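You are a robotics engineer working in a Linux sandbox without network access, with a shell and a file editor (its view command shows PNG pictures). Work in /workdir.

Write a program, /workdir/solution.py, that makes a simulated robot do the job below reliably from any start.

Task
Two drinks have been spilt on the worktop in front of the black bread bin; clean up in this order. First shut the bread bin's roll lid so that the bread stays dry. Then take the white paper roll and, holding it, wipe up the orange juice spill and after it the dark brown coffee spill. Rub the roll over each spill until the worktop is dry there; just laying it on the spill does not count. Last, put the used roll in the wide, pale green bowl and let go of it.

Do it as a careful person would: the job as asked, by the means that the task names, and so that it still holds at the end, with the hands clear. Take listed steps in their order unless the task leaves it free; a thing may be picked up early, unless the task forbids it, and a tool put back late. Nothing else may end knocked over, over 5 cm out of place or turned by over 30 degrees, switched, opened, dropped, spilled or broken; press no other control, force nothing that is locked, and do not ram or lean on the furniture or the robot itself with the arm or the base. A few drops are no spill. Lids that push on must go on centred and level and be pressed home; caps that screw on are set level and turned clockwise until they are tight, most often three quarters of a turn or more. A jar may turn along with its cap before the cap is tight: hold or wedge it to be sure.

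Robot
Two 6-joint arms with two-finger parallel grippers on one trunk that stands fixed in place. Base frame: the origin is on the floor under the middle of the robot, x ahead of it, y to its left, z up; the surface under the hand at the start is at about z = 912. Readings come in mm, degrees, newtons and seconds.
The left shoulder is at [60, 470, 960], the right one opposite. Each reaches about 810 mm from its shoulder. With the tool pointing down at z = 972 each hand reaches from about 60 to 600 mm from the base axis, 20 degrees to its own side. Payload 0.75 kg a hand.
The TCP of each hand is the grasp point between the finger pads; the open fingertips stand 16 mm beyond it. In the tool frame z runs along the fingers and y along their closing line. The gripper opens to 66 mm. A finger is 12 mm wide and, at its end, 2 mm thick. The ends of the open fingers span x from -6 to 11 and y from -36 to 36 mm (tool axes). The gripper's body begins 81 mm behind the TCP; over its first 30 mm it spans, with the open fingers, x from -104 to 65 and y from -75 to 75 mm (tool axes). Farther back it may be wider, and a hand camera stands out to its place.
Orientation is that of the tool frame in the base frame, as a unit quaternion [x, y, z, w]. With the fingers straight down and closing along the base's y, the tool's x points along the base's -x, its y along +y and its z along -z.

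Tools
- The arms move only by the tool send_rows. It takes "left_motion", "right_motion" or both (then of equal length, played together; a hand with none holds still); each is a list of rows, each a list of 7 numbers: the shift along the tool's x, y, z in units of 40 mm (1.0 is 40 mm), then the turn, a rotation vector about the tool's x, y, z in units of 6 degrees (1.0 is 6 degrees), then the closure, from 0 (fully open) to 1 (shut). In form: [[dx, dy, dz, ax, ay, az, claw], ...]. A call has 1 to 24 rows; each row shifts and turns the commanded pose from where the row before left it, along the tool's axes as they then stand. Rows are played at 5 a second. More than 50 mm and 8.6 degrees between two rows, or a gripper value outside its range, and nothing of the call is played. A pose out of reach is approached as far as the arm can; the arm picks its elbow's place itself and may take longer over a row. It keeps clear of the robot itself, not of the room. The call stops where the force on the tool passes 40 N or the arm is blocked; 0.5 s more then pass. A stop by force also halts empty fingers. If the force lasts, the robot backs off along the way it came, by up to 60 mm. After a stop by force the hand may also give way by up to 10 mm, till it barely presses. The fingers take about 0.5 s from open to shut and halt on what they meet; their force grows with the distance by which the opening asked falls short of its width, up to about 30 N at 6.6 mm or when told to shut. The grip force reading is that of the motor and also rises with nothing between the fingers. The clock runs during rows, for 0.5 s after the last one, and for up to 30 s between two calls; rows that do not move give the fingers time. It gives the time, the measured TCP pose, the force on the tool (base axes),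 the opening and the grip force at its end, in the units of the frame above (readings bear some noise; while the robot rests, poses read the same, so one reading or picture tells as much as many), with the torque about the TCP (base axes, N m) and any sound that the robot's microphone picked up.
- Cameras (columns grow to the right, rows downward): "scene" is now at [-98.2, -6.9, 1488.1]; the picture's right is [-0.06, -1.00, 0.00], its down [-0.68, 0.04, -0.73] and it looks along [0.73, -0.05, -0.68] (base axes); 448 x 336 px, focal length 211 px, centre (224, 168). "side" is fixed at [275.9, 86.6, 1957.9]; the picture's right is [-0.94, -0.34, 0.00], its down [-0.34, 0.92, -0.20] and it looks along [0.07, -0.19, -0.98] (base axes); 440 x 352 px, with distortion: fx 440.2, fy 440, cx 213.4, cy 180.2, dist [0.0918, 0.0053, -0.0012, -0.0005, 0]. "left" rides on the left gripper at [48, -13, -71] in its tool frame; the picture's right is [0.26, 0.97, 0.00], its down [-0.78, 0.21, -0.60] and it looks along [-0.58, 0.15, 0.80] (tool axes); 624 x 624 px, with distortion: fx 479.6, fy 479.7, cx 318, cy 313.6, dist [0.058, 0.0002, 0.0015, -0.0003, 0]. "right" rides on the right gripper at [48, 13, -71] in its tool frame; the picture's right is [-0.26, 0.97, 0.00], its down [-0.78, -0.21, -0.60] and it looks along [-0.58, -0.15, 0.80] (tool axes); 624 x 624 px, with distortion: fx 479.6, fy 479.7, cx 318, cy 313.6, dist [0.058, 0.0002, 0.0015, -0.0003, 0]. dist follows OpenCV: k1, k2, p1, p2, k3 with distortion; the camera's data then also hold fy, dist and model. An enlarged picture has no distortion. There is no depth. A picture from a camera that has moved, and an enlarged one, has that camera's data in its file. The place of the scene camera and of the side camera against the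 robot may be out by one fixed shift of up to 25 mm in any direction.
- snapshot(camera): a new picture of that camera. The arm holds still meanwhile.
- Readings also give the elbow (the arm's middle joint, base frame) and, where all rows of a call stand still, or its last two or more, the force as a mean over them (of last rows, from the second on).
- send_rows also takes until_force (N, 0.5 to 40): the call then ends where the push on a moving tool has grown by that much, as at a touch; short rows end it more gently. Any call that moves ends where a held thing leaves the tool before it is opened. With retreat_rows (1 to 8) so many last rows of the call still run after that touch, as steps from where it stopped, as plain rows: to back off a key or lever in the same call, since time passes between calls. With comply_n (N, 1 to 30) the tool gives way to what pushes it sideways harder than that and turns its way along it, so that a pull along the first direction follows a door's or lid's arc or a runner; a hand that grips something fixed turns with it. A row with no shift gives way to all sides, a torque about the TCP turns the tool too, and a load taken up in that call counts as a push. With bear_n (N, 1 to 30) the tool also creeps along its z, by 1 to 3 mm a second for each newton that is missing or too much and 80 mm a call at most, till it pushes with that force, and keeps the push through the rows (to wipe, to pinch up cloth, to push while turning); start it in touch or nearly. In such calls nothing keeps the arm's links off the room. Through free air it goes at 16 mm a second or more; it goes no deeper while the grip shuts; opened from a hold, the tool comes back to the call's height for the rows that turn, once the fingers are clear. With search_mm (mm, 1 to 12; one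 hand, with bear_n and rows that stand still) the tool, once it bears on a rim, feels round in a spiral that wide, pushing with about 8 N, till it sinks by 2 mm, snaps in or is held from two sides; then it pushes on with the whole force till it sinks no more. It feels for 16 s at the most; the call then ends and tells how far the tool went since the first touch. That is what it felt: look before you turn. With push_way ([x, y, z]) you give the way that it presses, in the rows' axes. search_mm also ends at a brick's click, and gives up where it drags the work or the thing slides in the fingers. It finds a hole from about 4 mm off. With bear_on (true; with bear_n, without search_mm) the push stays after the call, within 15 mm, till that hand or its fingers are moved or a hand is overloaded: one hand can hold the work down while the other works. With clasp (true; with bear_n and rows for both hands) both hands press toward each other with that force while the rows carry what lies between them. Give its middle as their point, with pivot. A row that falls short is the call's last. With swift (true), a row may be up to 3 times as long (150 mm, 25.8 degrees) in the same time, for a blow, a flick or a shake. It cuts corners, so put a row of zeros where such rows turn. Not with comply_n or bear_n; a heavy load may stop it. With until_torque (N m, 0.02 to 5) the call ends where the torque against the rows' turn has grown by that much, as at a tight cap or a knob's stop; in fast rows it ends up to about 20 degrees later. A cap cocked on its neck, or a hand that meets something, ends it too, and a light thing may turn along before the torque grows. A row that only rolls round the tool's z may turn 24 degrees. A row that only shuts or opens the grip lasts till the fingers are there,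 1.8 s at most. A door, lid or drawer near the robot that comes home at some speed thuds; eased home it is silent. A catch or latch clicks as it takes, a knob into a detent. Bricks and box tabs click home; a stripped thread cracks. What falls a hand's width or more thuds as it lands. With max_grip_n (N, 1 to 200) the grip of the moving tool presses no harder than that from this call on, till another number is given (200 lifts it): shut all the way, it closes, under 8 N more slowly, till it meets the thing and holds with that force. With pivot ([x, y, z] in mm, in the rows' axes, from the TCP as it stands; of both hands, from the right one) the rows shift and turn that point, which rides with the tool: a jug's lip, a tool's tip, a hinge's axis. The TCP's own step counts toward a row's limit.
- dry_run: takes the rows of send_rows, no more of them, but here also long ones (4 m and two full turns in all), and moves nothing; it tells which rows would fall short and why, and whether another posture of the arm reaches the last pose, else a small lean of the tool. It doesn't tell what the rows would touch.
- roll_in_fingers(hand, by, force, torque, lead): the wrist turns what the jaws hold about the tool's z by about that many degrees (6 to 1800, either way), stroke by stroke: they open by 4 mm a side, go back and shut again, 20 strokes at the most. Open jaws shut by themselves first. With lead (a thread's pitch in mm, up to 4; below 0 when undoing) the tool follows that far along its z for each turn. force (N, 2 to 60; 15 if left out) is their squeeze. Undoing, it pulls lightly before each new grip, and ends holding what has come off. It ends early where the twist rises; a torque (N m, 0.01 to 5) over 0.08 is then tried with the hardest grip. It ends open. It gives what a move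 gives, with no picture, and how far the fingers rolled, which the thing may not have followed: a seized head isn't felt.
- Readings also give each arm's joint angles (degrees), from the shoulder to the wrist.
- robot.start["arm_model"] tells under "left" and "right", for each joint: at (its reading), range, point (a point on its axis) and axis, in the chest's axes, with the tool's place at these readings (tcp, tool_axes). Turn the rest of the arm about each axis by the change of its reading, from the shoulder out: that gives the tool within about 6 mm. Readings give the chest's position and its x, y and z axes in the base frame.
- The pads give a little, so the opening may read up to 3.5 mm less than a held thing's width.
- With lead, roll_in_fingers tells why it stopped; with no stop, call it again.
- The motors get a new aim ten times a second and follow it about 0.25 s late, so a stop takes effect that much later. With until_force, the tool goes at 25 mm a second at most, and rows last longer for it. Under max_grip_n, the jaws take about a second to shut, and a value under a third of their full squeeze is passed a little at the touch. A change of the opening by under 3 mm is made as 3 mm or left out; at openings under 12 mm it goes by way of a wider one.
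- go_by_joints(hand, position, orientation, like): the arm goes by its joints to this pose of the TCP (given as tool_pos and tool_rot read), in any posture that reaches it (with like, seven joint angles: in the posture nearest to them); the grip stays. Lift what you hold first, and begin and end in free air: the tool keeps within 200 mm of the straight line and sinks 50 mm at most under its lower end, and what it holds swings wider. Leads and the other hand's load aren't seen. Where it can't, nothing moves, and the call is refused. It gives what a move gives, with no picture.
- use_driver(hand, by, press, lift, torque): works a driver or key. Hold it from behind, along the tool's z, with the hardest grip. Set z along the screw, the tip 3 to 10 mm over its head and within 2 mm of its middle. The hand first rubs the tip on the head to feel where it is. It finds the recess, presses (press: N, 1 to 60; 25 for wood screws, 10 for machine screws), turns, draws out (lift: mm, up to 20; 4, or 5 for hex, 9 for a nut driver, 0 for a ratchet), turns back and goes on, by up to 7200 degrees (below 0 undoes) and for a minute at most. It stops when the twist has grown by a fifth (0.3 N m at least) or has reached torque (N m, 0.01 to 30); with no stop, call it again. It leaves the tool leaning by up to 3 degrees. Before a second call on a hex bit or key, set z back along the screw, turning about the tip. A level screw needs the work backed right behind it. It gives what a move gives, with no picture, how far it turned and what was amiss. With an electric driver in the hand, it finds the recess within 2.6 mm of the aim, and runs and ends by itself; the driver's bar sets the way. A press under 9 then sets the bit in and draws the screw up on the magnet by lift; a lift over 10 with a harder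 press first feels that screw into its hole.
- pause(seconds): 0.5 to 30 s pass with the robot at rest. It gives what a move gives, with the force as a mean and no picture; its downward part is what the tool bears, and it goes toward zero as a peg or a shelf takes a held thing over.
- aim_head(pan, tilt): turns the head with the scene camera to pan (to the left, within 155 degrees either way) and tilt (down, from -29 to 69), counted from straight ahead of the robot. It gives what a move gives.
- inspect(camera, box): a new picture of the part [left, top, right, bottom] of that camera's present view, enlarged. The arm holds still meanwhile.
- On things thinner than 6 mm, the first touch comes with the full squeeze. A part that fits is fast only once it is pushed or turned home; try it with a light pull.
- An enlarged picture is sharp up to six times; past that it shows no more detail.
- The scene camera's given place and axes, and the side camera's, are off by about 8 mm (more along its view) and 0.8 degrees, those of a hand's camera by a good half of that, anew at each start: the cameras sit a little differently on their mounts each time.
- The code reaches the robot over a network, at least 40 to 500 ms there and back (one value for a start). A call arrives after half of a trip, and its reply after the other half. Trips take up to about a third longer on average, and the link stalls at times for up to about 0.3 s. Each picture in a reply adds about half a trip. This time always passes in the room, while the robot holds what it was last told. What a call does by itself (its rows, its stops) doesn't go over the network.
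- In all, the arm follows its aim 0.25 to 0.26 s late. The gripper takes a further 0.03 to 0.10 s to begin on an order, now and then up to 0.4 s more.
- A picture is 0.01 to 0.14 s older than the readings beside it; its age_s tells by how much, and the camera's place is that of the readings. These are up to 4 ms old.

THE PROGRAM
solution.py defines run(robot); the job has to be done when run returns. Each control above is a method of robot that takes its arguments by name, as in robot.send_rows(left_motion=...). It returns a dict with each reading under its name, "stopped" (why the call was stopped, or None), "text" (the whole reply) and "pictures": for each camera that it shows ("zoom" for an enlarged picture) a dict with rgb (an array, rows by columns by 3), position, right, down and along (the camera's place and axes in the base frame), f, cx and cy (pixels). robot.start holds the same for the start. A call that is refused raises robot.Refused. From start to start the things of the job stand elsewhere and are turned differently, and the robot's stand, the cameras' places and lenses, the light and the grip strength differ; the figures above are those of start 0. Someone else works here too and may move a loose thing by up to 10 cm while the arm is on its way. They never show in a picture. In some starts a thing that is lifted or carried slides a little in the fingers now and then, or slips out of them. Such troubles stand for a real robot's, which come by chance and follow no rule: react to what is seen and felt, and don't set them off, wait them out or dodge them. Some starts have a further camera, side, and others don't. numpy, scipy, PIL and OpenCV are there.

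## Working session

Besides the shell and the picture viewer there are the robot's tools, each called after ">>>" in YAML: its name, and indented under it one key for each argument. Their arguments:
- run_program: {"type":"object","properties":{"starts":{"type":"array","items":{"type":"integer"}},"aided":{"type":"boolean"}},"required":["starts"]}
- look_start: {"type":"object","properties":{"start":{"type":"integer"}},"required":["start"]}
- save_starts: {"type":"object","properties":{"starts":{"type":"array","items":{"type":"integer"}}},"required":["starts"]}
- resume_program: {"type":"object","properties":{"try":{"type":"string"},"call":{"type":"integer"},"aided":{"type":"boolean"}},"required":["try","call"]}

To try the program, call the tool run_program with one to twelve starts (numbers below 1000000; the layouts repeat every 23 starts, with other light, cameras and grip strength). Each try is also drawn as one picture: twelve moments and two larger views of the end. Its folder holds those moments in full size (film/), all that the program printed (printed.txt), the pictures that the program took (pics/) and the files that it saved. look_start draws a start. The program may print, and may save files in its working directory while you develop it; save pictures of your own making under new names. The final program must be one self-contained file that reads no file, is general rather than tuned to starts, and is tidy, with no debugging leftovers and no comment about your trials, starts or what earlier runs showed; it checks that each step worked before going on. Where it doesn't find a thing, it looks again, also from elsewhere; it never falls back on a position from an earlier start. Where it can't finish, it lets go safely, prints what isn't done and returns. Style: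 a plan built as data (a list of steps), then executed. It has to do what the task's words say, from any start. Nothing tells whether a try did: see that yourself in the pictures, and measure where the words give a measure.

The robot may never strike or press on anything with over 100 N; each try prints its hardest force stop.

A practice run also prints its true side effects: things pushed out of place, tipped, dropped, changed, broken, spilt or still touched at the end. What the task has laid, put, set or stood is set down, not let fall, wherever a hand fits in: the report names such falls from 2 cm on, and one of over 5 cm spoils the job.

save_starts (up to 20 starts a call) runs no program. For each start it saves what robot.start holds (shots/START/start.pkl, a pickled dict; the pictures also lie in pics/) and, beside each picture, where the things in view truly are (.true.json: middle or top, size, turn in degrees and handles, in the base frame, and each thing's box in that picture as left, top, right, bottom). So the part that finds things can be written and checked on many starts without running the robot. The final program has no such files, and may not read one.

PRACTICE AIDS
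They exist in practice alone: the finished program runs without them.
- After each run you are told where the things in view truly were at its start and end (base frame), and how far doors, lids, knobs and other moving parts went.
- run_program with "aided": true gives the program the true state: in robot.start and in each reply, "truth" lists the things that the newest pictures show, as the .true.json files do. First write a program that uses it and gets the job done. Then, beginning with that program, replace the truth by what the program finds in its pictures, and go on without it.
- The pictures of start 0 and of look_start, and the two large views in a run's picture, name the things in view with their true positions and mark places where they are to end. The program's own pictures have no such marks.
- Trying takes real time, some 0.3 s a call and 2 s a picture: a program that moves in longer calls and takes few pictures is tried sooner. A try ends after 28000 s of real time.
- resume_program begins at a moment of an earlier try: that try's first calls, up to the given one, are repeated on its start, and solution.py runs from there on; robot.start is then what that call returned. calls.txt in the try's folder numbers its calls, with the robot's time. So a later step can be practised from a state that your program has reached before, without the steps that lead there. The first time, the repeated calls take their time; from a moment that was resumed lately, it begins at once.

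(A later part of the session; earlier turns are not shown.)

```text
truly, at the end (base frame, mm): bread bin roll middle [678.0, -170.0, 1037.0], turned to -0.0 degrees (shut 0.0, open 68.0); toilet roll middle [325.0, -147.0, 969.0], turned 149.0 degrees; pasta bowl4 top [325.0, -152.0, 919.0], turned 0.0 degrees; checked tea towel middle [368.0, 390.0, 982.0], its own corners [[377.0, 264.0, 931.0], [393.0, 476.0, 920.0], [349.0, 515.0, 969.0], [361.0, 284.0, 941.0]], 25% lying open; food tub middle [485.0, 463.0, 978.0], turned 0.0 degrees; food tub middle [485.0, 465.0, 961.0], turned 0.0 degrees; glass middle [538.0, 303.0, 978.0], turned 0.0 degrees; dish rack middle [577.0, 395.0, 976.0], turned 0.0 degrees; mixing bowl middle [650.0, 467.0, 983.0], turned 0.0 degrees; oven function knob middle [268.0, -550.0, 788.0], turned to 0.0 degrees (shut 0.0, open 270.0); pasta bowl middle [325.0, -152.0, 935.0], turned 0.0 degrees; large frying pan middle [592.0, -530.0, 954.0], turned 154.0 degrees; dish brush middle [677.0, 645.0, 1030.0], turned 1.0 degrees; bowl middle [650.0, 322.0, 964.0], turned 0.0 degrees
truly, parts that move: bread bin roll turns from 0 (shut) to 68 (open) degrees: 48 at the start, -0 to 48 on the way, -0 at the end; washing machine program dial turns from 0 (shut) to 315 (open) degrees: -0 at the start, -0 to -0 on the way, -0 at the end; oven function knob turns from 0 (shut) to 270 (open) degrees: 0 at the start, 0 to 0 on the way, 0 at the end; washing machine start button slides from 0 (shut) to 2 (open) mm: -0 at the start, -0 to -0 on the way, -0 at the end; washing machine power button slides from 0 (shut) to 2 (open) mm: -0 at the start, -0 to -0 on the way, -0 at the end; oven temperature knob turns from 0 (shut) to 260 (open)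 degrees: 0 at the start, 0 to 0 on the way, 0 at the end; left wall socket switch turns from -7 (shut) to 7 (open) degrees: 7 at the start, 7 to 7 on the way, 7 at the end; washing machine soap drawer slides from 0 (shut) to 200 (open) mm: 0 at the start, 0 to 0 on the way, 0 at the end
Done.

start 136: the program ran to its end; ended at 473 s after 179 calls; force stops 0; side effects: none; picture: runs/034_start136/film.png
truly, at the start (base frame, mm): bread bin roll middle [822.0, -175.0, 1076.0], turned to 48.0 degrees (shut 0.0, open 68.0); toilet roll middle [389.0, 54.0, 962.0], turned 167.0 degrees; pasta bowl4 top [390.0, -170.0, 919.0], turned 0.0 degrees; checked tea towel middle [418.0, 390.0, 982.0], its own corners [[427.0, 264.0, 931.0], [443.0, 476.0, 920.0], [399.0, 515.0, 969.0], [411.0, 284.0, 941.0]], 25% lying open; pasta bowl middle [390.0, -170.0, 935.0], turned 0.0 degrees; food tub middle [535.0, 463.0, 978.0], turned 0.0 degrees; food tub middle [535.0, 465.0, 961.0], turned 0.0 degrees; glass middle [588.0, 303.0, 978.0], turned 0.0 degrees; washing machine power button middle [299.0, -289.0, 776.0], slid to -0.0 (shut 0.0, open 2.0); dish rack middle [627.0, 395.0, 976.0], turned 0.0 degrees; washing machine start button middle [299.0, -344.0, 776.0], slid to -0.0 (shut 0.0, open 2.0); washing machine program dial middle [291.0, -66.0, 776.0], turned to -0.0 degrees (shut 0.0, open 315.0); mixing bowl middle [700.0, 467.0, 983.0], turned 0.0 degrees
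truly, at the end (base frame, mm): bread bin roll middle [728.0, -171.0, 1037.0], turned to -0.0 degrees (shut 0.0, open 68.0); toilet roll middle [373.0, -153.0, 969.0], turned 117.0 degrees; pasta bowl4 top [379.0, -153.0, 919.0], turned 2.0 degrees; checked tea towel middle [418.0, 390.0, 982.0], its own corners [[427.0, 264.0, 931.0], [443.0, 476.0, 920.0], [399.0, 515.0, 969.0], [411.0, 284.0, 941.0]], 25% lying open; food tub middle [535.0, 463.0, 978.0], turned 0.0 degrees; food tub middle [535.0, 465.0, 961.0], turned 0.0 degrees; glass middle [588.0, 303.0, 978.0], turned 0.0 degrees; oven function knob middle [318.0, -550.0, 788.0], turned to 0.0 degrees (shut 0.0, open 270.0); pasta bowl middle [379.0, -153.0, 935.0], turned 2.0 degrees; dish rack middle [627.0, 395.0, 976.0], turned 0.0 degrees; mixing bowl middle [700.0, 467.0, 983.0], turned 0.0 degrees
truly, parts that move: bread bin roll turns from 0 (shut) to 68 (open) degrees: 48 at the start, -0 to 48.2 on the way, -0 at the end; washing machine power button slides from 0 (shut) to 2 (open) mm: -0 at the start, -0 to -0 on the way, -0 at the end; washing machine start button slides from 0 (shut) to 2 (open) mm: -0 at the start, -0 to -0 on the way, -0 at the end; washing machine program dial turns from 0 (shut) to 315 (open) degrees: -0 at the start, -0 to -0 on the way, -0 at the end; oven function knob turns from 0 (shut) to 270 (open) degrees: 0 at the start, 0 to 0 on the way, 0 at the end; oven temperature knob turns from 0 (shut) to 260 (open) degrees: 0 at the start, 0 to 0 on the way, 0 at the end; left wall socket switch turns from -7 (shut) to 7 (open) degrees: 7 at the start, 7 to 7 on the way, 7 at the end; right wall socket switch turns from -7 (shut) to 7 (open) degrees: 7 at the start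, 7 to 7 on the way, 7 at the end
Done.
```

```bash
cd /workdir; ls; ls dev; wc -l solution.py dev/p*.py; cat dev/p1_head.py
```

```text
__pycache__
dev
dev_bak_017
dev_bak_023
dev_bak_030
pics
runs
shots
solution.py
start0
build.sh
e1.py
e10.py
e2.py
e3.py
e30.py
e31.py
e32.py
e33.py
e4.py
e40.py
e41.py
e42.py
e5.py
e6.py
e7.py
e8.py
e9.py
ed.py
ends.py
geo.py
kin.py
lg.py
lib0.py
m1.png
m2.png
m3.png
mont.py
p1_head.py
p2_see.py
p3_arm.py
p4_job.py
p9_debug.py
show.py
sm.py
summ.py
t1.py
t10.py
t11.py
t12.py
t13.py
t14.py
t15.py
t2.py
t20.py
t21.py
t22.py
t23.py
t24.py
t25.py
t26.py
t27.py
t28.py
t29.py
t3.py
t30.py
t4.py
t5.py
t6.py
t7.py
t8.py
t9.py
x1.py
x2.py
x3.py
x4.py
  1231 solution.py
   213 dev/p1_head.py
   211 dev/p2_see.py
   125 dev/p3_arm.py
   621 dev/p4_job.py
    61 dev/p9_debug.py
  2462 total
"""Shut the bread bin, wipe up the juice and then the coffee with the paper roll, and put
the roll in the bowl.

The head camera maps the worktop and checks each step. The hand cameras guide the fingers
to the lid's handle and into the roll's core, and look under the bowl's rim. Lengths are
in mm and angles in degrees.
"""
import copy

import cv2
import numpy as np
from scipy import ndimage, signal
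from scipy.spatial.transform import Rotation

# The things.
WORKTOP = 912.0
ROLL_RADIUS, CORE_RADIUS, ROLL_HEIGHT = 52.0, 18.5, 100.0
BOWL_RADIUS, RIM_HEIGHT, FLOOR_HEIGHT = 103.0, 47.0, 9.0
BIN_WIDTH, STRIP_HEIGHT, PLINTH = 350.0, 33.0, 4.0      # the plinth juts out under the strip
AXLE_DEPTH, AXLE_HEIGHT, LID_RADIUS = 153.0, 30.0, 152.0
HANDLE_RADIUS, HANDLE_LENGTH = 169.0, 100.0
HANDLE_JUT = HANDLE_RADIUS - AXLE_DEPTH                 # before the strip, lid shut
HANDLE_SHUT, HANDLE_PLAY = 10.0, 1.5                    # its angle over the axle, lid shut

# The robot.
FINGERTIP, OPENING = 16.0, 66.0
WRIST, REACH = 200.0, 603.0                             # TCP to wrist, wrist to shoulder
EASY_SPARE = 32.0                                       # nearer full reach, friction reads as force

# How the roll is held and used. One finger goes into its core, the other outside its wall.
# The fingers slant no more than the reach needs, and go only a little way in: a slanted finger
# that spans much of the round core holds the jaws wider apart and levers the roll over.
HOLD_TILTS, HOLD_ASIDE, SNUG_GAP = range(16, 37, 2), 33.0, 30.2
CARRY_HEIGHT, CARRY_LEAN, RIM_CLEARANCE, RUB_FORCE = 30.0, 7.0, 15.0, 3.0
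RIM_GAP, HANDLE_GAP = 6.0, 15.0                         # kept from the bowl, and when passing the bin
MOST_NUDGE, NUDGE_SLACK = 30.0, 9.0                     # of the bowl, if it overhangs a spill
BIN_PUSHES = (9.0, 13.0, 16.0, 19.0, 22.0)              # of the aim beyond the bin's first place
MOST_RECESS = 6.0                                       # of the bin: the wall is close behind it
RUB_ROUNDS = 8
SPECK, DROP, DROPS = 16.0, 40.0, 250.0                  # wet areas

# The map of the worktop: one point for each cell.
CELL = 2.0
CORNER = np.array([200.0, -560.0])
CELLS = CORNER + CELL * np.moveaxis(np.indices((310, 450)), 0, -1)
UP = np.array([0.0, 0.0, 1.0])


class Trouble(Exception):
    """A step did not work out this time."""


# ---------------------------------------------------------------- geometry

def length(vectors):
    return np.linalg.norm(vectors, axis=-1)


def unit(vectors):
    return vectors / np.maximum(length(vectors), 1e-9)[..., None]


def heading(angle):
    """Level unit vectors, turned to the left from straight ahead."""
    return np.stack([np.cos(np.radians(angle)), np.sin(np.radians(angle))], -1)


def bearing(vector):
    return np.degrees(np.arctan2(vector[..., 1], vector[..., 0]))


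def at_height(places, z):
    places = np.asarray(places, float)[..., :2]
    return np.concatenate([places, np.full(places.shape[:-1] + (1,), z)], -1)


def lattice(spans, step):
    """All offsets on a regular grid within the given spans."""
    ticks = [step * np.arange(-int(span / step), int(span / step) + 1) for span in spans]
    return np.stack(np.meshgrid(*ticks), -1).reshape(-1, len(spans)).astype(float)


def along_path(points, count):
    """So many evenly spaced points on a path, from its first point to its last."""
    way = np.concatenate([[0], np.cumsum(length(np.diff(points, axis=0)))])
    return np.stack([np.interp(np.linspace(0, way[-1], count), way, c) for c in points.T], -1)


def path_length(points):
    return length(np.diff(points, axis=0)).sum()


def cell_of(places):
    index = np.round((places - CORNER) / CELL).astype(int)
    return tuple(np.moveaxis(np.clip(index, 0, np.array(CELLS.shape[:2]) - 1), -1, 0))


def nearest_in(mask, places):
    """For each place, the nearest cell of the mask."""
    if not mask.any():
        raise Trouble("there is no room for the roll")
    index = ndimage.distance_transform_edt(~mask, return_distances=False, return_indices=True)
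    return CELLS[tuple(index)][cell_of(places)]


def area(mask):
    return mask.sum() * CELL ** 2


def distance_to(mask):
    if not mask.any():
        return np.full(mask.shape, np.inf)
    return ndimage.distance_transform_edt(~mask) * CELL


def ring_mean(values, inner, outer):
    """The mean of a map over a ring round each cell."""
    n = int(outer / CELL)
    radius = CELL * np.hypot(*np.ogrid[-n:n + 1, -n:n + 1])
    kernel = (radius >= inner) & (radius <= outer)
    return signal.fftconvolve(values, kernel / kernel.sum(), mode="same")


def patches(mask, least_area):
    """The connected parts of a map that are large enough, the largest first."""
    labels, _ = ndimage.label(mask)
    areas = np.bincount(labels.ravel())[1:] * CELL ** 2
    return [labels == i + 1 for i in np.argsort(-areas) if areas[i] >= least_area]


# ---------------------------------------------------------------- pictures

class View:
    """A picture with its camera. Colours are kept as logarithms of red, green and blue."""

    def __init__(self, picture, shift=0.0):
        self.eye = np.array(picture["position"], float) + shift
        self.axes = np.array([picture[k] for k in ("right", "down", "along")], float)
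        self.focal = np.array([picture["f"], picture.get("fy", picture["f"])], float)
        self.centre = np.array([picture["cx"], picture["cy"]], float)
        self.dist = np.array(picture.get("dist", np.zeros(5)), float)
        smooth = cv2.GaussianBlur(picture["rgb"].astype(np.float32), (0, 0), 0.8)
        self.colours = np.log(smooth + 8)
        self.size = np.array(smooth.shape[1::-1])

    def project(self, points):
        x, y, z = np.moveaxis((points - self.eye) @ self.axes.T, -1, 0)
        z = np.maximum(z, 1.0)
        x, y = np.clip(x / z, -3, 3), np.clip(y / z, -3, 3)
        k1, k2, p1, p2, k3 = self.dist
        r2 = x * x + y * y
        gain = 1 + r2 * (k1 + r2 * (k2 + r2 * k3))
        u = x * gain + 2 * p1 * x * y + p2 * (r2 + 2 * x * x)
        v = y * gain + 2 * p2 * x * y + p1 * (r2 + 2 * y * y)
        return np.stack([u, v], -1) * self.focal + self.centre

    def at_pixels(self, pixels):
        """The colours at these pixels; NaN outside the picture."""
        flat = (pixels - 0.5).astype(np.float32).reshape(-1, pixels.shape[-2], 2)
        parts = [cv2.remap(self.colours, flat[i:i + 30000], None, cv2.INTER_LINEAR,
                           borderValue=(np.nan,) * 3) for i in range(0, len(flat), 30000)]
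        return np.concatenate(parts).reshape(pixels.shape[:-1] + (3,))

    def at(self, points):
        return self.at_pixels(self.project(points))

    def level(self, z):
        """The picture spread out on the map, as if all that it shows lay at this height."""
        return self.at(at_height(CELLS, z))

    def behind(self, place, radius, heights):
        """The cells that a round thing hides, if it is that wide at those heights."""
        shares = np.asarray(heights, float) / (self.eye[2] - WORKTOP)
        sights = [CELLS + share * (self.eye[:2] - CELLS) for share in shares]
        return np.any([length(sight - place) < radius for sight in sights], axis=0)

    def moved(self, about, turn, shift):
        """This view for a camera that saw the map turned and shifted like that."""
        back = Rotation.from_euler("z", -turn, degrees=True)
        view = copy.copy(self)
        view.eye, view.axes = about + back.apply(self.eye - about - shift), back.apply(self.axes)
        return view


def light(colours):
    return colours.mean(-1)


def warmth(colours):
    return colours[..., 0] - colours[..., 2]


def green(colours):
    return colours[..., 1] - colours[..., 0]


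def fit_outline(view, points, outward, contrast, stages):
    """Shifts an outline in space until it lies on edges of the picture.

    outward points across the outline. contrast(inside, outside) rates each point from its two
    colours. Each stage is (spans, step, half the edge's width in pixels). Gives the shift and
    its mean rating.
    """
    best, rating = np.zeros(3), 0.0
    for spans, step, width in stages:
        across = view.project(points + best + 0.5 * outward) - view.project(points + best)
        shifts = best + lattice(spans, step)
        pixels = view.project(points + shifts[:, None])
        across = width * unit(across)
        rated = contrast(view.at_pixels(pixels - across), view.at_pixels(pixels + across))
        ratings = np.nan_to_num(rated).mean(-1)
        best, rating = shifts[ratings.argmax()], ratings.max()
    return best, rating
```

```bash
cd /workdir; cat dev/p2_see.py
```

```text
# ---------------------------------------------------------------- finding things

def spot_bowl(view):
    """Roughly where the map shows a pale green disc of the bowl's size."""
    colours = np.nan_to_num(view.level(WORKTOP + RIM_HEIGHT))
    pale = (green(colours) < 0.35) & (light(colours) > np.percentile(light(colours), 95) - 0.9)
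    tint = pale * np.maximum(green(colours) + 0.12, 0)
    rating = ring_mean(tint, 0, BOWL_RADIUS - 8) - ring_mean(tint, BOWL_RADIUS + 8, BOWL_RADIUS + 35)
    if rating.max() < 0.08:
        raise Trouble("the bowl is not in sight")
    return CELLS.reshape(-1, 2)[rating.argmax()]


def fit_bowl(view, guess, height_span=0.0):
    """The middle of the bowl's rim, sought also this far above and below its known height."""
    outward = at_height(heading(np.arange(0, 360, 3)), 0)
    middle = at_height(guess, WORKTOP + RIM_HEIGHT)
    sight = middle - view.eye
    fits = []
    for rise in lattice([height_span], 2)[:, 0]:
        start = middle + sight * rise / sight[2]
        shift, rating = fit_outline(view, start + BOWL_RADIUS * outward, outward,
                                    lambda inside, outside: np.tanh(green(inside - outside) / 0.15),
                                    [((24, 24, 0), 3, 4), ((3, 3, 0), 0.5, 1.5)])
        fits.append((rating, start + shift))
    rating, middle = max(fits, key=lambda fit: fit[0])
    if rating < 0.3:
        raise Trouble("the bowl's rim is not clear")
    return middle


def worktop_colour(view, bowl):
    """The commonest colour behind and beside the bowl."""
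    off = CELLS - bowl
    colours = view.level(WORKTOP)[(abs(length(off) - 220) < 100) & (off[..., 0] > 0)]
    colours = colours[np.isfinite(light(colours))]
    if len(colours) < 500:
        raise Trouble("the worktop is not in sight")
    colours = colours[light(colours) > np.percentile(light(colours), 80) - 0.6]
    choices = np.arange(-0.3, 0.6, 0.01)
    alike = abs(warmth(colours) - choices[:, None]) < 0.05
    return np.median(colours[alike[alike.sum(1).argmax()]], axis=0)


def spot_roll(view, worktop, base=WORKTOP):
    """Roughly where the map shows the top of the upright roll: a white ring with a dark core."""
    colours = np.nan_to_num(view.level(base + ROLL_HEIGHT) - worktop, nan=-1.0)
    shade = np.clip(light(colours), -0.3, 0.6)
    white = (warmth(colours) < -0.04) & (green(colours) < 0.14) & (shade > 0)
    ring = ring_mean(shade, CORE_RADIUS + 5, ROLL_RADIUS - 6)
    share = ring_mean(white, CORE_RADIUS + 5, ROLL_RADIUS - 6)
    rating = np.minimum(ring - ring_mean(shade, 0, CORE_RADIUS - 4), 0.4) * share ** 3
    if rating.max() < 0.12:
        raise Trouble("the roll is not seen standing upright")
    return CELLS.reshape(-1, 2)[rating.argmax()]


def fit_roll(view, worktop, guess, base=WORKTOP, hinge=None):
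    """Where the roll's top is, from its outline and its core, and how far it leans about a hinge."""
    away = bearing(guess - view.eye[:2])
    back = at_height(heading(away + np.arange(-80, 81, 8)), 0)
    sides = np.repeat(at_height(heading(away + np.array([-94, 94])), 0), 14, axis=0)
    drops = np.tile(np.linspace(8, ROLL_HEIGHT - 8, 14), 2)[:, None]
    core = at_height(heading(np.arange(0, 360, 20)), 0)
    points = np.vstack([(ROLL_RADIUS - 1) * back - UP, -(ROLL_RADIUS - 1) * back - (ROLL_HEIGHT - 1) * UP,
                        ROLL_RADIUS * sides - drops * UP, CORE_RADIUS * core])
    outward = np.vstack([back, -back, sides, -core])

    def contrast(inside, outside):
        paper = (light(inside - worktop) > -0.7) * np.clip(0.15 - warmth(inside - worktop) / 0.12, 0, 1)
        step = np.hypot(light(inside - outside), 2 * warmth(inside - outside))
        return paper * np.tanh(step / 0.3)

    fits = []
    for lean in [0] if hinge is None else range(-9, 31, 3):
        turn = Rotation.from_rotvec(lean * (UP if hinge is None else hinge), degrees=True)
        top = at_height(guess, base + heading(abs(lean)) @ [ROLL_HEIGHT, ROLL_RADIUS])
        shift, rating = fit_outline(view, top + turn.apply(points), turn.apply(outward), contrast,
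                                    [((36, 36, 0), 2, 3), ((3, 3, 0), 0.5, 1.5)])
        fits.append((rating, guess + shift[:2], lean))
    rating, place, lean = max(fits, key=lambda fit: fit[0])
    if rating < 0.22:
        raise Trouble("the roll's outline is not clear")
    return place, lean


def fit_core(view, guess, span):
    """The middle of the roll's top in a hand camera's picture, from the core's mouth and the far edge."""
    mouth = at_height(heading(np.arange(0, 360, 10)), 0)
    back = at_height(heading(bearing(guess - view.eye) + np.arange(-90, 91, 10)), 0)
    points = np.vstack([CORE_RADIUS * mouth, ROLL_RADIUS * back - UP])
    on_mouth = np.arange(len(points)) < len(mouth)

    def contrast(inside, outside):
        step = light(inside - outside)
        return (light(inside) > 4.3) * np.tanh(np.where(on_mouth, step, abs(step)) / 0.2)

    shift, rating = fit_outline(view, guess + points, np.vstack([-mouth, back]), contrast,
                                [((span, span, 16), 2, 8), ((10, 10, 10), 1, 3.5), ((1, 1, 1), 0.5, 2.5)])
    paper = light(view.at(guess + shift + np.vstack([26 * mouth, 40 * mouth])))
    paper = paper[np.isfinite(paper)]
    if rating < 0.33 or not len(paper) or np.mean(abs(paper - np.percentile(paper, 65)) < 0.15) < 0.45:
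        raise Trouble("the roll's core is not where it was")
    return guess + shift


def fit_fingers(view, tcp, axes, gap):
    """How far a hand camera's given place is out, in tool axes, from the open fingers' edges."""
    points, outward = [], []
    for side, taper in ((-1, 0.17), (1, 0.135)):
        for back in np.linspace(1, 36, 24):
            points.append([-4 - taper * back, side * gap / 2, FINGERTIP - back])
            outward.append([-1, 0, taper])
        for x in np.linspace(-3.3, 5.8, 16):
            points.append([x, side * gap / 2, FINGERTIP])
            outward.append([0, 0, 1])
    shift, rating = fit_outline(view, tcp + np.array(points) @ axes.T, np.array(outward) @ axes.T,
                                lambda inside, outside: np.tanh(abs(light(inside - outside)) / 0.35),
                                [((13, 13, 13), 1, 3), ((1.5, 1.5, 1.5), 0.25, 1.5)])
    return -shift @ axes, rating


def fit_bin_front(view, worktop, bowl):
    """A point on the top edge of the bin's tan front strip, and the way into the bin."""
    colours = np.nan_to_num(view.level(WORKTOP + STRIP_HEIGHT) - worktop)
    dark = (light(colours) < -0.85) & (warmth(colours) < 0.3)
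    tan = (light(colours) > -0.85) & (warmth(colours) > 0.05)
    edge = np.roll(tan, 3, axis=0) & np.roll(dark, -3, axis=0) & (CELLS[..., 0] > bowl[0])
    points = CELLS[edge]
    best = np.zeros(len(points), bool)
    for inward in heading(np.arange(-30, 30.1, 0.5)):
        depth = points @ inward
        counts = np.convolve(np.bincount(np.maximum(depth, 0).astype(int), minlength=12), np.ones(12), "same")
        on_line = abs(depth - counts.argmax()) < 7
        if on_line.sum() > best.sum():
            best = on_line
    if area(best) < 0.4 * 12 * BIN_WIDTH:
        raise Trouble("the bread bin is not in sight")
    x, y = points[best].T
    slope, intercept = np.polyfit(y, x, 1)
    middle = np.mean(np.percentile(y, [2, 98]))
    return np.array([intercept + slope * middle, middle]), unit(np.array([1.0, -slope]))


def fit_bar(view, guess, along, span, side, step):
    """Lines of sight to the two ends of the handle's bar, sought within span of a guess.

    The bar is brighter by at least step than what lies this far to either side of it.
    """
    across = unit(np.cross(along, guess - view.eye))
    ticks, rows = np.arange(-110, 110, 0.5), np.arange(-span - side, span + side, 1.0)
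    best = (0.0, None)
    for slant in np.radians(np.arange(-7, 7.1, 1)):
        chart = guess + ticks[:, None] * (along + slant * across) + rows[:, None, None] * across
        shade = np.nan_to_num(light(view.at(chart)), nan=4.0)
        bar = ndimage.maximum_filter1d(shade, 3, axis=0)[side:-side]
        below, above = shade[:-2 * side], shade[2 * side:]
        ridge = np.minimum(bar - (below + above) / 2 - 1.2, bar - np.maximum(below, above) - step)
        total = np.cumsum(np.clip(ridge, -0.6, 0.4), axis=1)
        gain = total - np.minimum.accumulate(total, axis=1)
        row, last = np.unravel_index(gain.argmax(), gain.shape)
        first = total[row, :last + 1].argmin()
        if gain[row, last] > best[0]:
            best = (gain[row, last], chart[row + side, [first, last]])
    if best[1] is None or abs(length(best[1][1] - best[1][0]) / HANDLE_LENGTH - 1) > 0.3:
        raise Trouble("the lid's handle is not clear")
    return unit(best[1] - view.eye)


def find_spills(view, worktop, open_top):
    """The cells of the orange juice and of the dark coffee."""
    colours = np.nan_to_num(view.level(WORKTOP) - worktop)
    spills = {}
    for name, shade in (("juice", light(colours) > -0.55), ("coffee", light(colours) <= -0.55)):
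        core = ndimage.binary_opening((warmth(colours) > 0.33) & shade & open_top, iterations=3)
        found = patches(core, 1000)
        if not found:
            raise Trouble(f"the {name} is not in sight")
        spills[name] = ndimage.binary_fill_holes((distance_to(found[0]) < 9) & (warmth(colours) > 0.2) & open_top)
    return spills


def align_with_map(view, worktop, wet, dry, bowl):
    """Where a hand camera sees a spill's outline and the bowl's rim: the turn and shift for View.moved."""
    slope = np.stack(np.gradient(ndimage.gaussian_filter(wet.astype(float), 2)), -1)
    edge = wet & ~ndimage.binary_erosion(wet) & (distance_to(dry) < 8)
    if edge.sum() < 40:
        raise Trouble("too little of the spill's outline is seen")
    off_spill, off_bowl = -unit(slope[edge][::3]), heading(np.arange(0, 360, 9))
    outward = at_height(np.vstack([off_spill, off_bowl]), 0)
    points = np.vstack([at_height(CELLS[edge][::3] + CELL / 2 * off_spill, WORKTOP),
                        at_height(bowl + BOWL_RADIUS * off_bowl, WORKTOP + RIM_HEIGHT)])
    on_spill = points[:, 2] == WORKTOP
    about = points[on_spill].mean(0)

    def contrast(inside, outside):
        within, without = (np.tanh((warmth(c - worktop) - 0.25) / 0.15) for c in (inside, outside))
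        return np.where(on_spill, (within - without) / 2, np.tanh(green(inside - outside) / 0.15))

    rough, _ = fit_outline(view, points, outward, contrast, [((66, 66, 20), 4, 9)])
    fits = []
    for turn in np.arange(-8, 8.1, 1):
        shift, rating = fit_outline(view.moved(about, turn, rough), points, outward, contrast,
                                    [((9, 9, 9), 3, 5), ((2, 2, 2), 1, 3)])
        fits.append((rating, turn, rough + Rotation.from_euler("z", turn, degrees=True).apply(shift)))
    rating, turn, shift = max(fits, key=lambda fit: fit[0])
    if rating < 0.25:
        raise Trouble("the hand camera does not show the spill")
    return about, turn, shift
```

```bash
cd /workdir; cat dev/p3_arm.py
```

```text
# ---------------------------------------------------------------- the arms

def tool_axes(turn, tilt):
    """The tool with its fingers tilted from straight down toward a heading."""
    return Rotation.from_euler("yz", [-tilt, turn], degrees=True).as_matrix() @ np.diag([-1.0, 1.0, -1.0])


class Arm:
    """One arm. It keeps track of its aim, which the soft joints follow only roughly."""

    def __init__(self, robot, name):
        self.robot, self.name = robot, name
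        self.side = 1 if name == "left" else -1
        self.shoulder = np.array([60.0, 470.0 * self.side, 960.0])
        self.closure, self.holding = 0.0, False
        self.camera_shift, self.camera_rating = np.zeros(3), 0.0
        self.watching, self.alignment = False, None     # a spill, and how its view fits the map
        self.read(robot.start)
        self.aim, self.aim_axes = self.tcp, self.axes

    def read(self, reply):
        self.tcp = np.array(reply[self.name + "_tool_pos"], float)
        self.axes = Rotation.from_quat(reply[self.name + "_tool_rot"]).as_matrix()
        self.gap = reply[self.name + "_finger_gap"]
        self.joints = reply[self.name + "_joint angles"]

    def bearing_to(self, place):
        return bearing(place[:2] - self.shoulder[:2])

    def overreach(self, tcp, axes):
        """By how much the TCP is too far out from the shoulder; below zero it is within reach."""
        wrist = tcp - WRIST * axes[:, 2] - self.shoulder
        return length(wrist[..., :2]) - np.sqrt(np.maximum(REACH ** 2 - wrist[..., 2] ** 2, 0))

    def drawn_in(self, tcp, axes):
        return tcp - max(self.overreach(tcp, axes), 0) * unit(at_height(tcp - self.shoulder, 0))

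    def has_roll(self):
        return abs(self.gap - (ROLL_RADIUS - CORE_RADIUS)) < 14

    def move(self, path, axes=None, step=30.0, rest=0, press=False):
        """Aims along a path as far as it is in reach, turning evenly to the given axes."""
        path = np.vstack([self.aim, path])
        axes = self.aim_axes if axes is None else axes
        turn = Rotation.from_matrix(self.aim_axes.T @ axes).as_rotvec(degrees=True)
        count = int(max(path_length(path) / step, length(turn) / 7)) + 1
        turn_a_row = Rotation.from_rotvec(turn / count, degrees=True).as_matrix()
        rows = []
        for point in along_path(path, count + 1)[1:]:
            frame = self.aim_axes @ turn_a_row
            point = self.drawn_in(point, frame)
            rows.append([*((point - self.aim) @ self.aim_axes / 40), *(turn / count / 6), self.closure])
            self.aim, self.aim_axes = point, frame
        rows += [[0, 0, 0, 0, 0, 0, self.closure]] * rest
        options = {"bear_n": RUB_FORCE, "push_way": (-UP @ axes).tolist()} if press else {}
        for part in np.array_split(np.array(rows, float), -(-len(rows) // 24)):
            reply = self.robot.send_rows(**{self.name + "_motion": part.tolist()}, **options)
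            self.read(reply)
            slipped = self.holding and not self.has_roll()
            if reply["stopped"] or slipped:
                self.aim, self.aim_axes = self.tcp, self.axes
                self.holding = self.holding and not slipped
                raise Trouble("the roll slipped out" if slipped else f"stopped: {reply['stopped']}")
        if press:
            self.aim = at_height(self.aim, self.tcp[2])

    def move_by(self, shift, **how):
        self.move([self.aim + shift], **how)

    def settle(self, target, within=3.0, step=8.0):
        """Shifts the aim until the hand itself has come to the target."""
        for _ in range(4):
            if length(target - self.tcp) < within:
                break
            self.move_by(target - self.tcp, step=step)

    def come_to(self, target):
        """Nears a target downward and outward: on its way up or in, the hand sags far more."""
        outward, way = unit(at_height(target - self.shoulder, 0)), target - self.tcp
        if way @ outward < -4 or way[2] > 4:
            self.move([self.aim + (max(way[2], 0) + 25) * UP, self.aim + way + 25 * UP - 20 * outward], step=12)
        self.settle(target, within=5, step=10)

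    def rise_to(self, z, within=3.0):
        """Lifts the hand until it has itself come up to this height."""
        for _ in range(14):
            if self.tcp[2] > z - within:
                return
            self.move_by(max(z - self.tcp[2], 3.5) * UP, step=8)
        raise Trouble(f"the {self.name} hand does not come up")

    def sink_to(self, z, within=1.5):
        for _ in range(8):
            if self.tcp[2] > z + within:
                self.move_by(min(z - self.tcp[2], -3.0) * UP, step=8)

    def grip(self, closure):
        self.closure = closure
        self.move_by(0, rest=3)

    def back_out(self):
        """Opens the fingers and draws them back and up."""
        self.holding = False
        self.grip(0.0)
        self.move_by(55 * unit(0.2 * UP - self.aim_axes[:, 2]), step=7)

    def park(self):
        """Goes up and aside, out of the head camera's way, and makes aim and arm agree."""
        place, axes = self.shoulder + [240, 0, 230], tool_axes(0, 15)
        over = self.aim + 0.2 * (place - self.aim)
        self.closure, self.watching = 0.0, False
        self.move([at_height(over, max(over[2], place[2] - 50)), place], axes)
        self.read(self.robot.go_by_joints(hand=self.name, position=place.tolist(), like=self.joints,
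                                          orientation=Rotation.from_matrix(axes).as_quat().tolist()))

    def view(self):
        """A picture from this hand. The open fingers in it show where the camera truly is."""
        picture = self.robot.snapshot(camera=self.name)["pictures"][self.name]
        if self.gap > OPENING - 3:
            shift, rating = fit_fingers(View(picture), self.tcp, self.axes, self.gap)
            if rating > self.camera_rating:
                self.camera_shift, self.camera_rating = shift, rating
        return View(picture, self.axes @ self.camera_shift)
```

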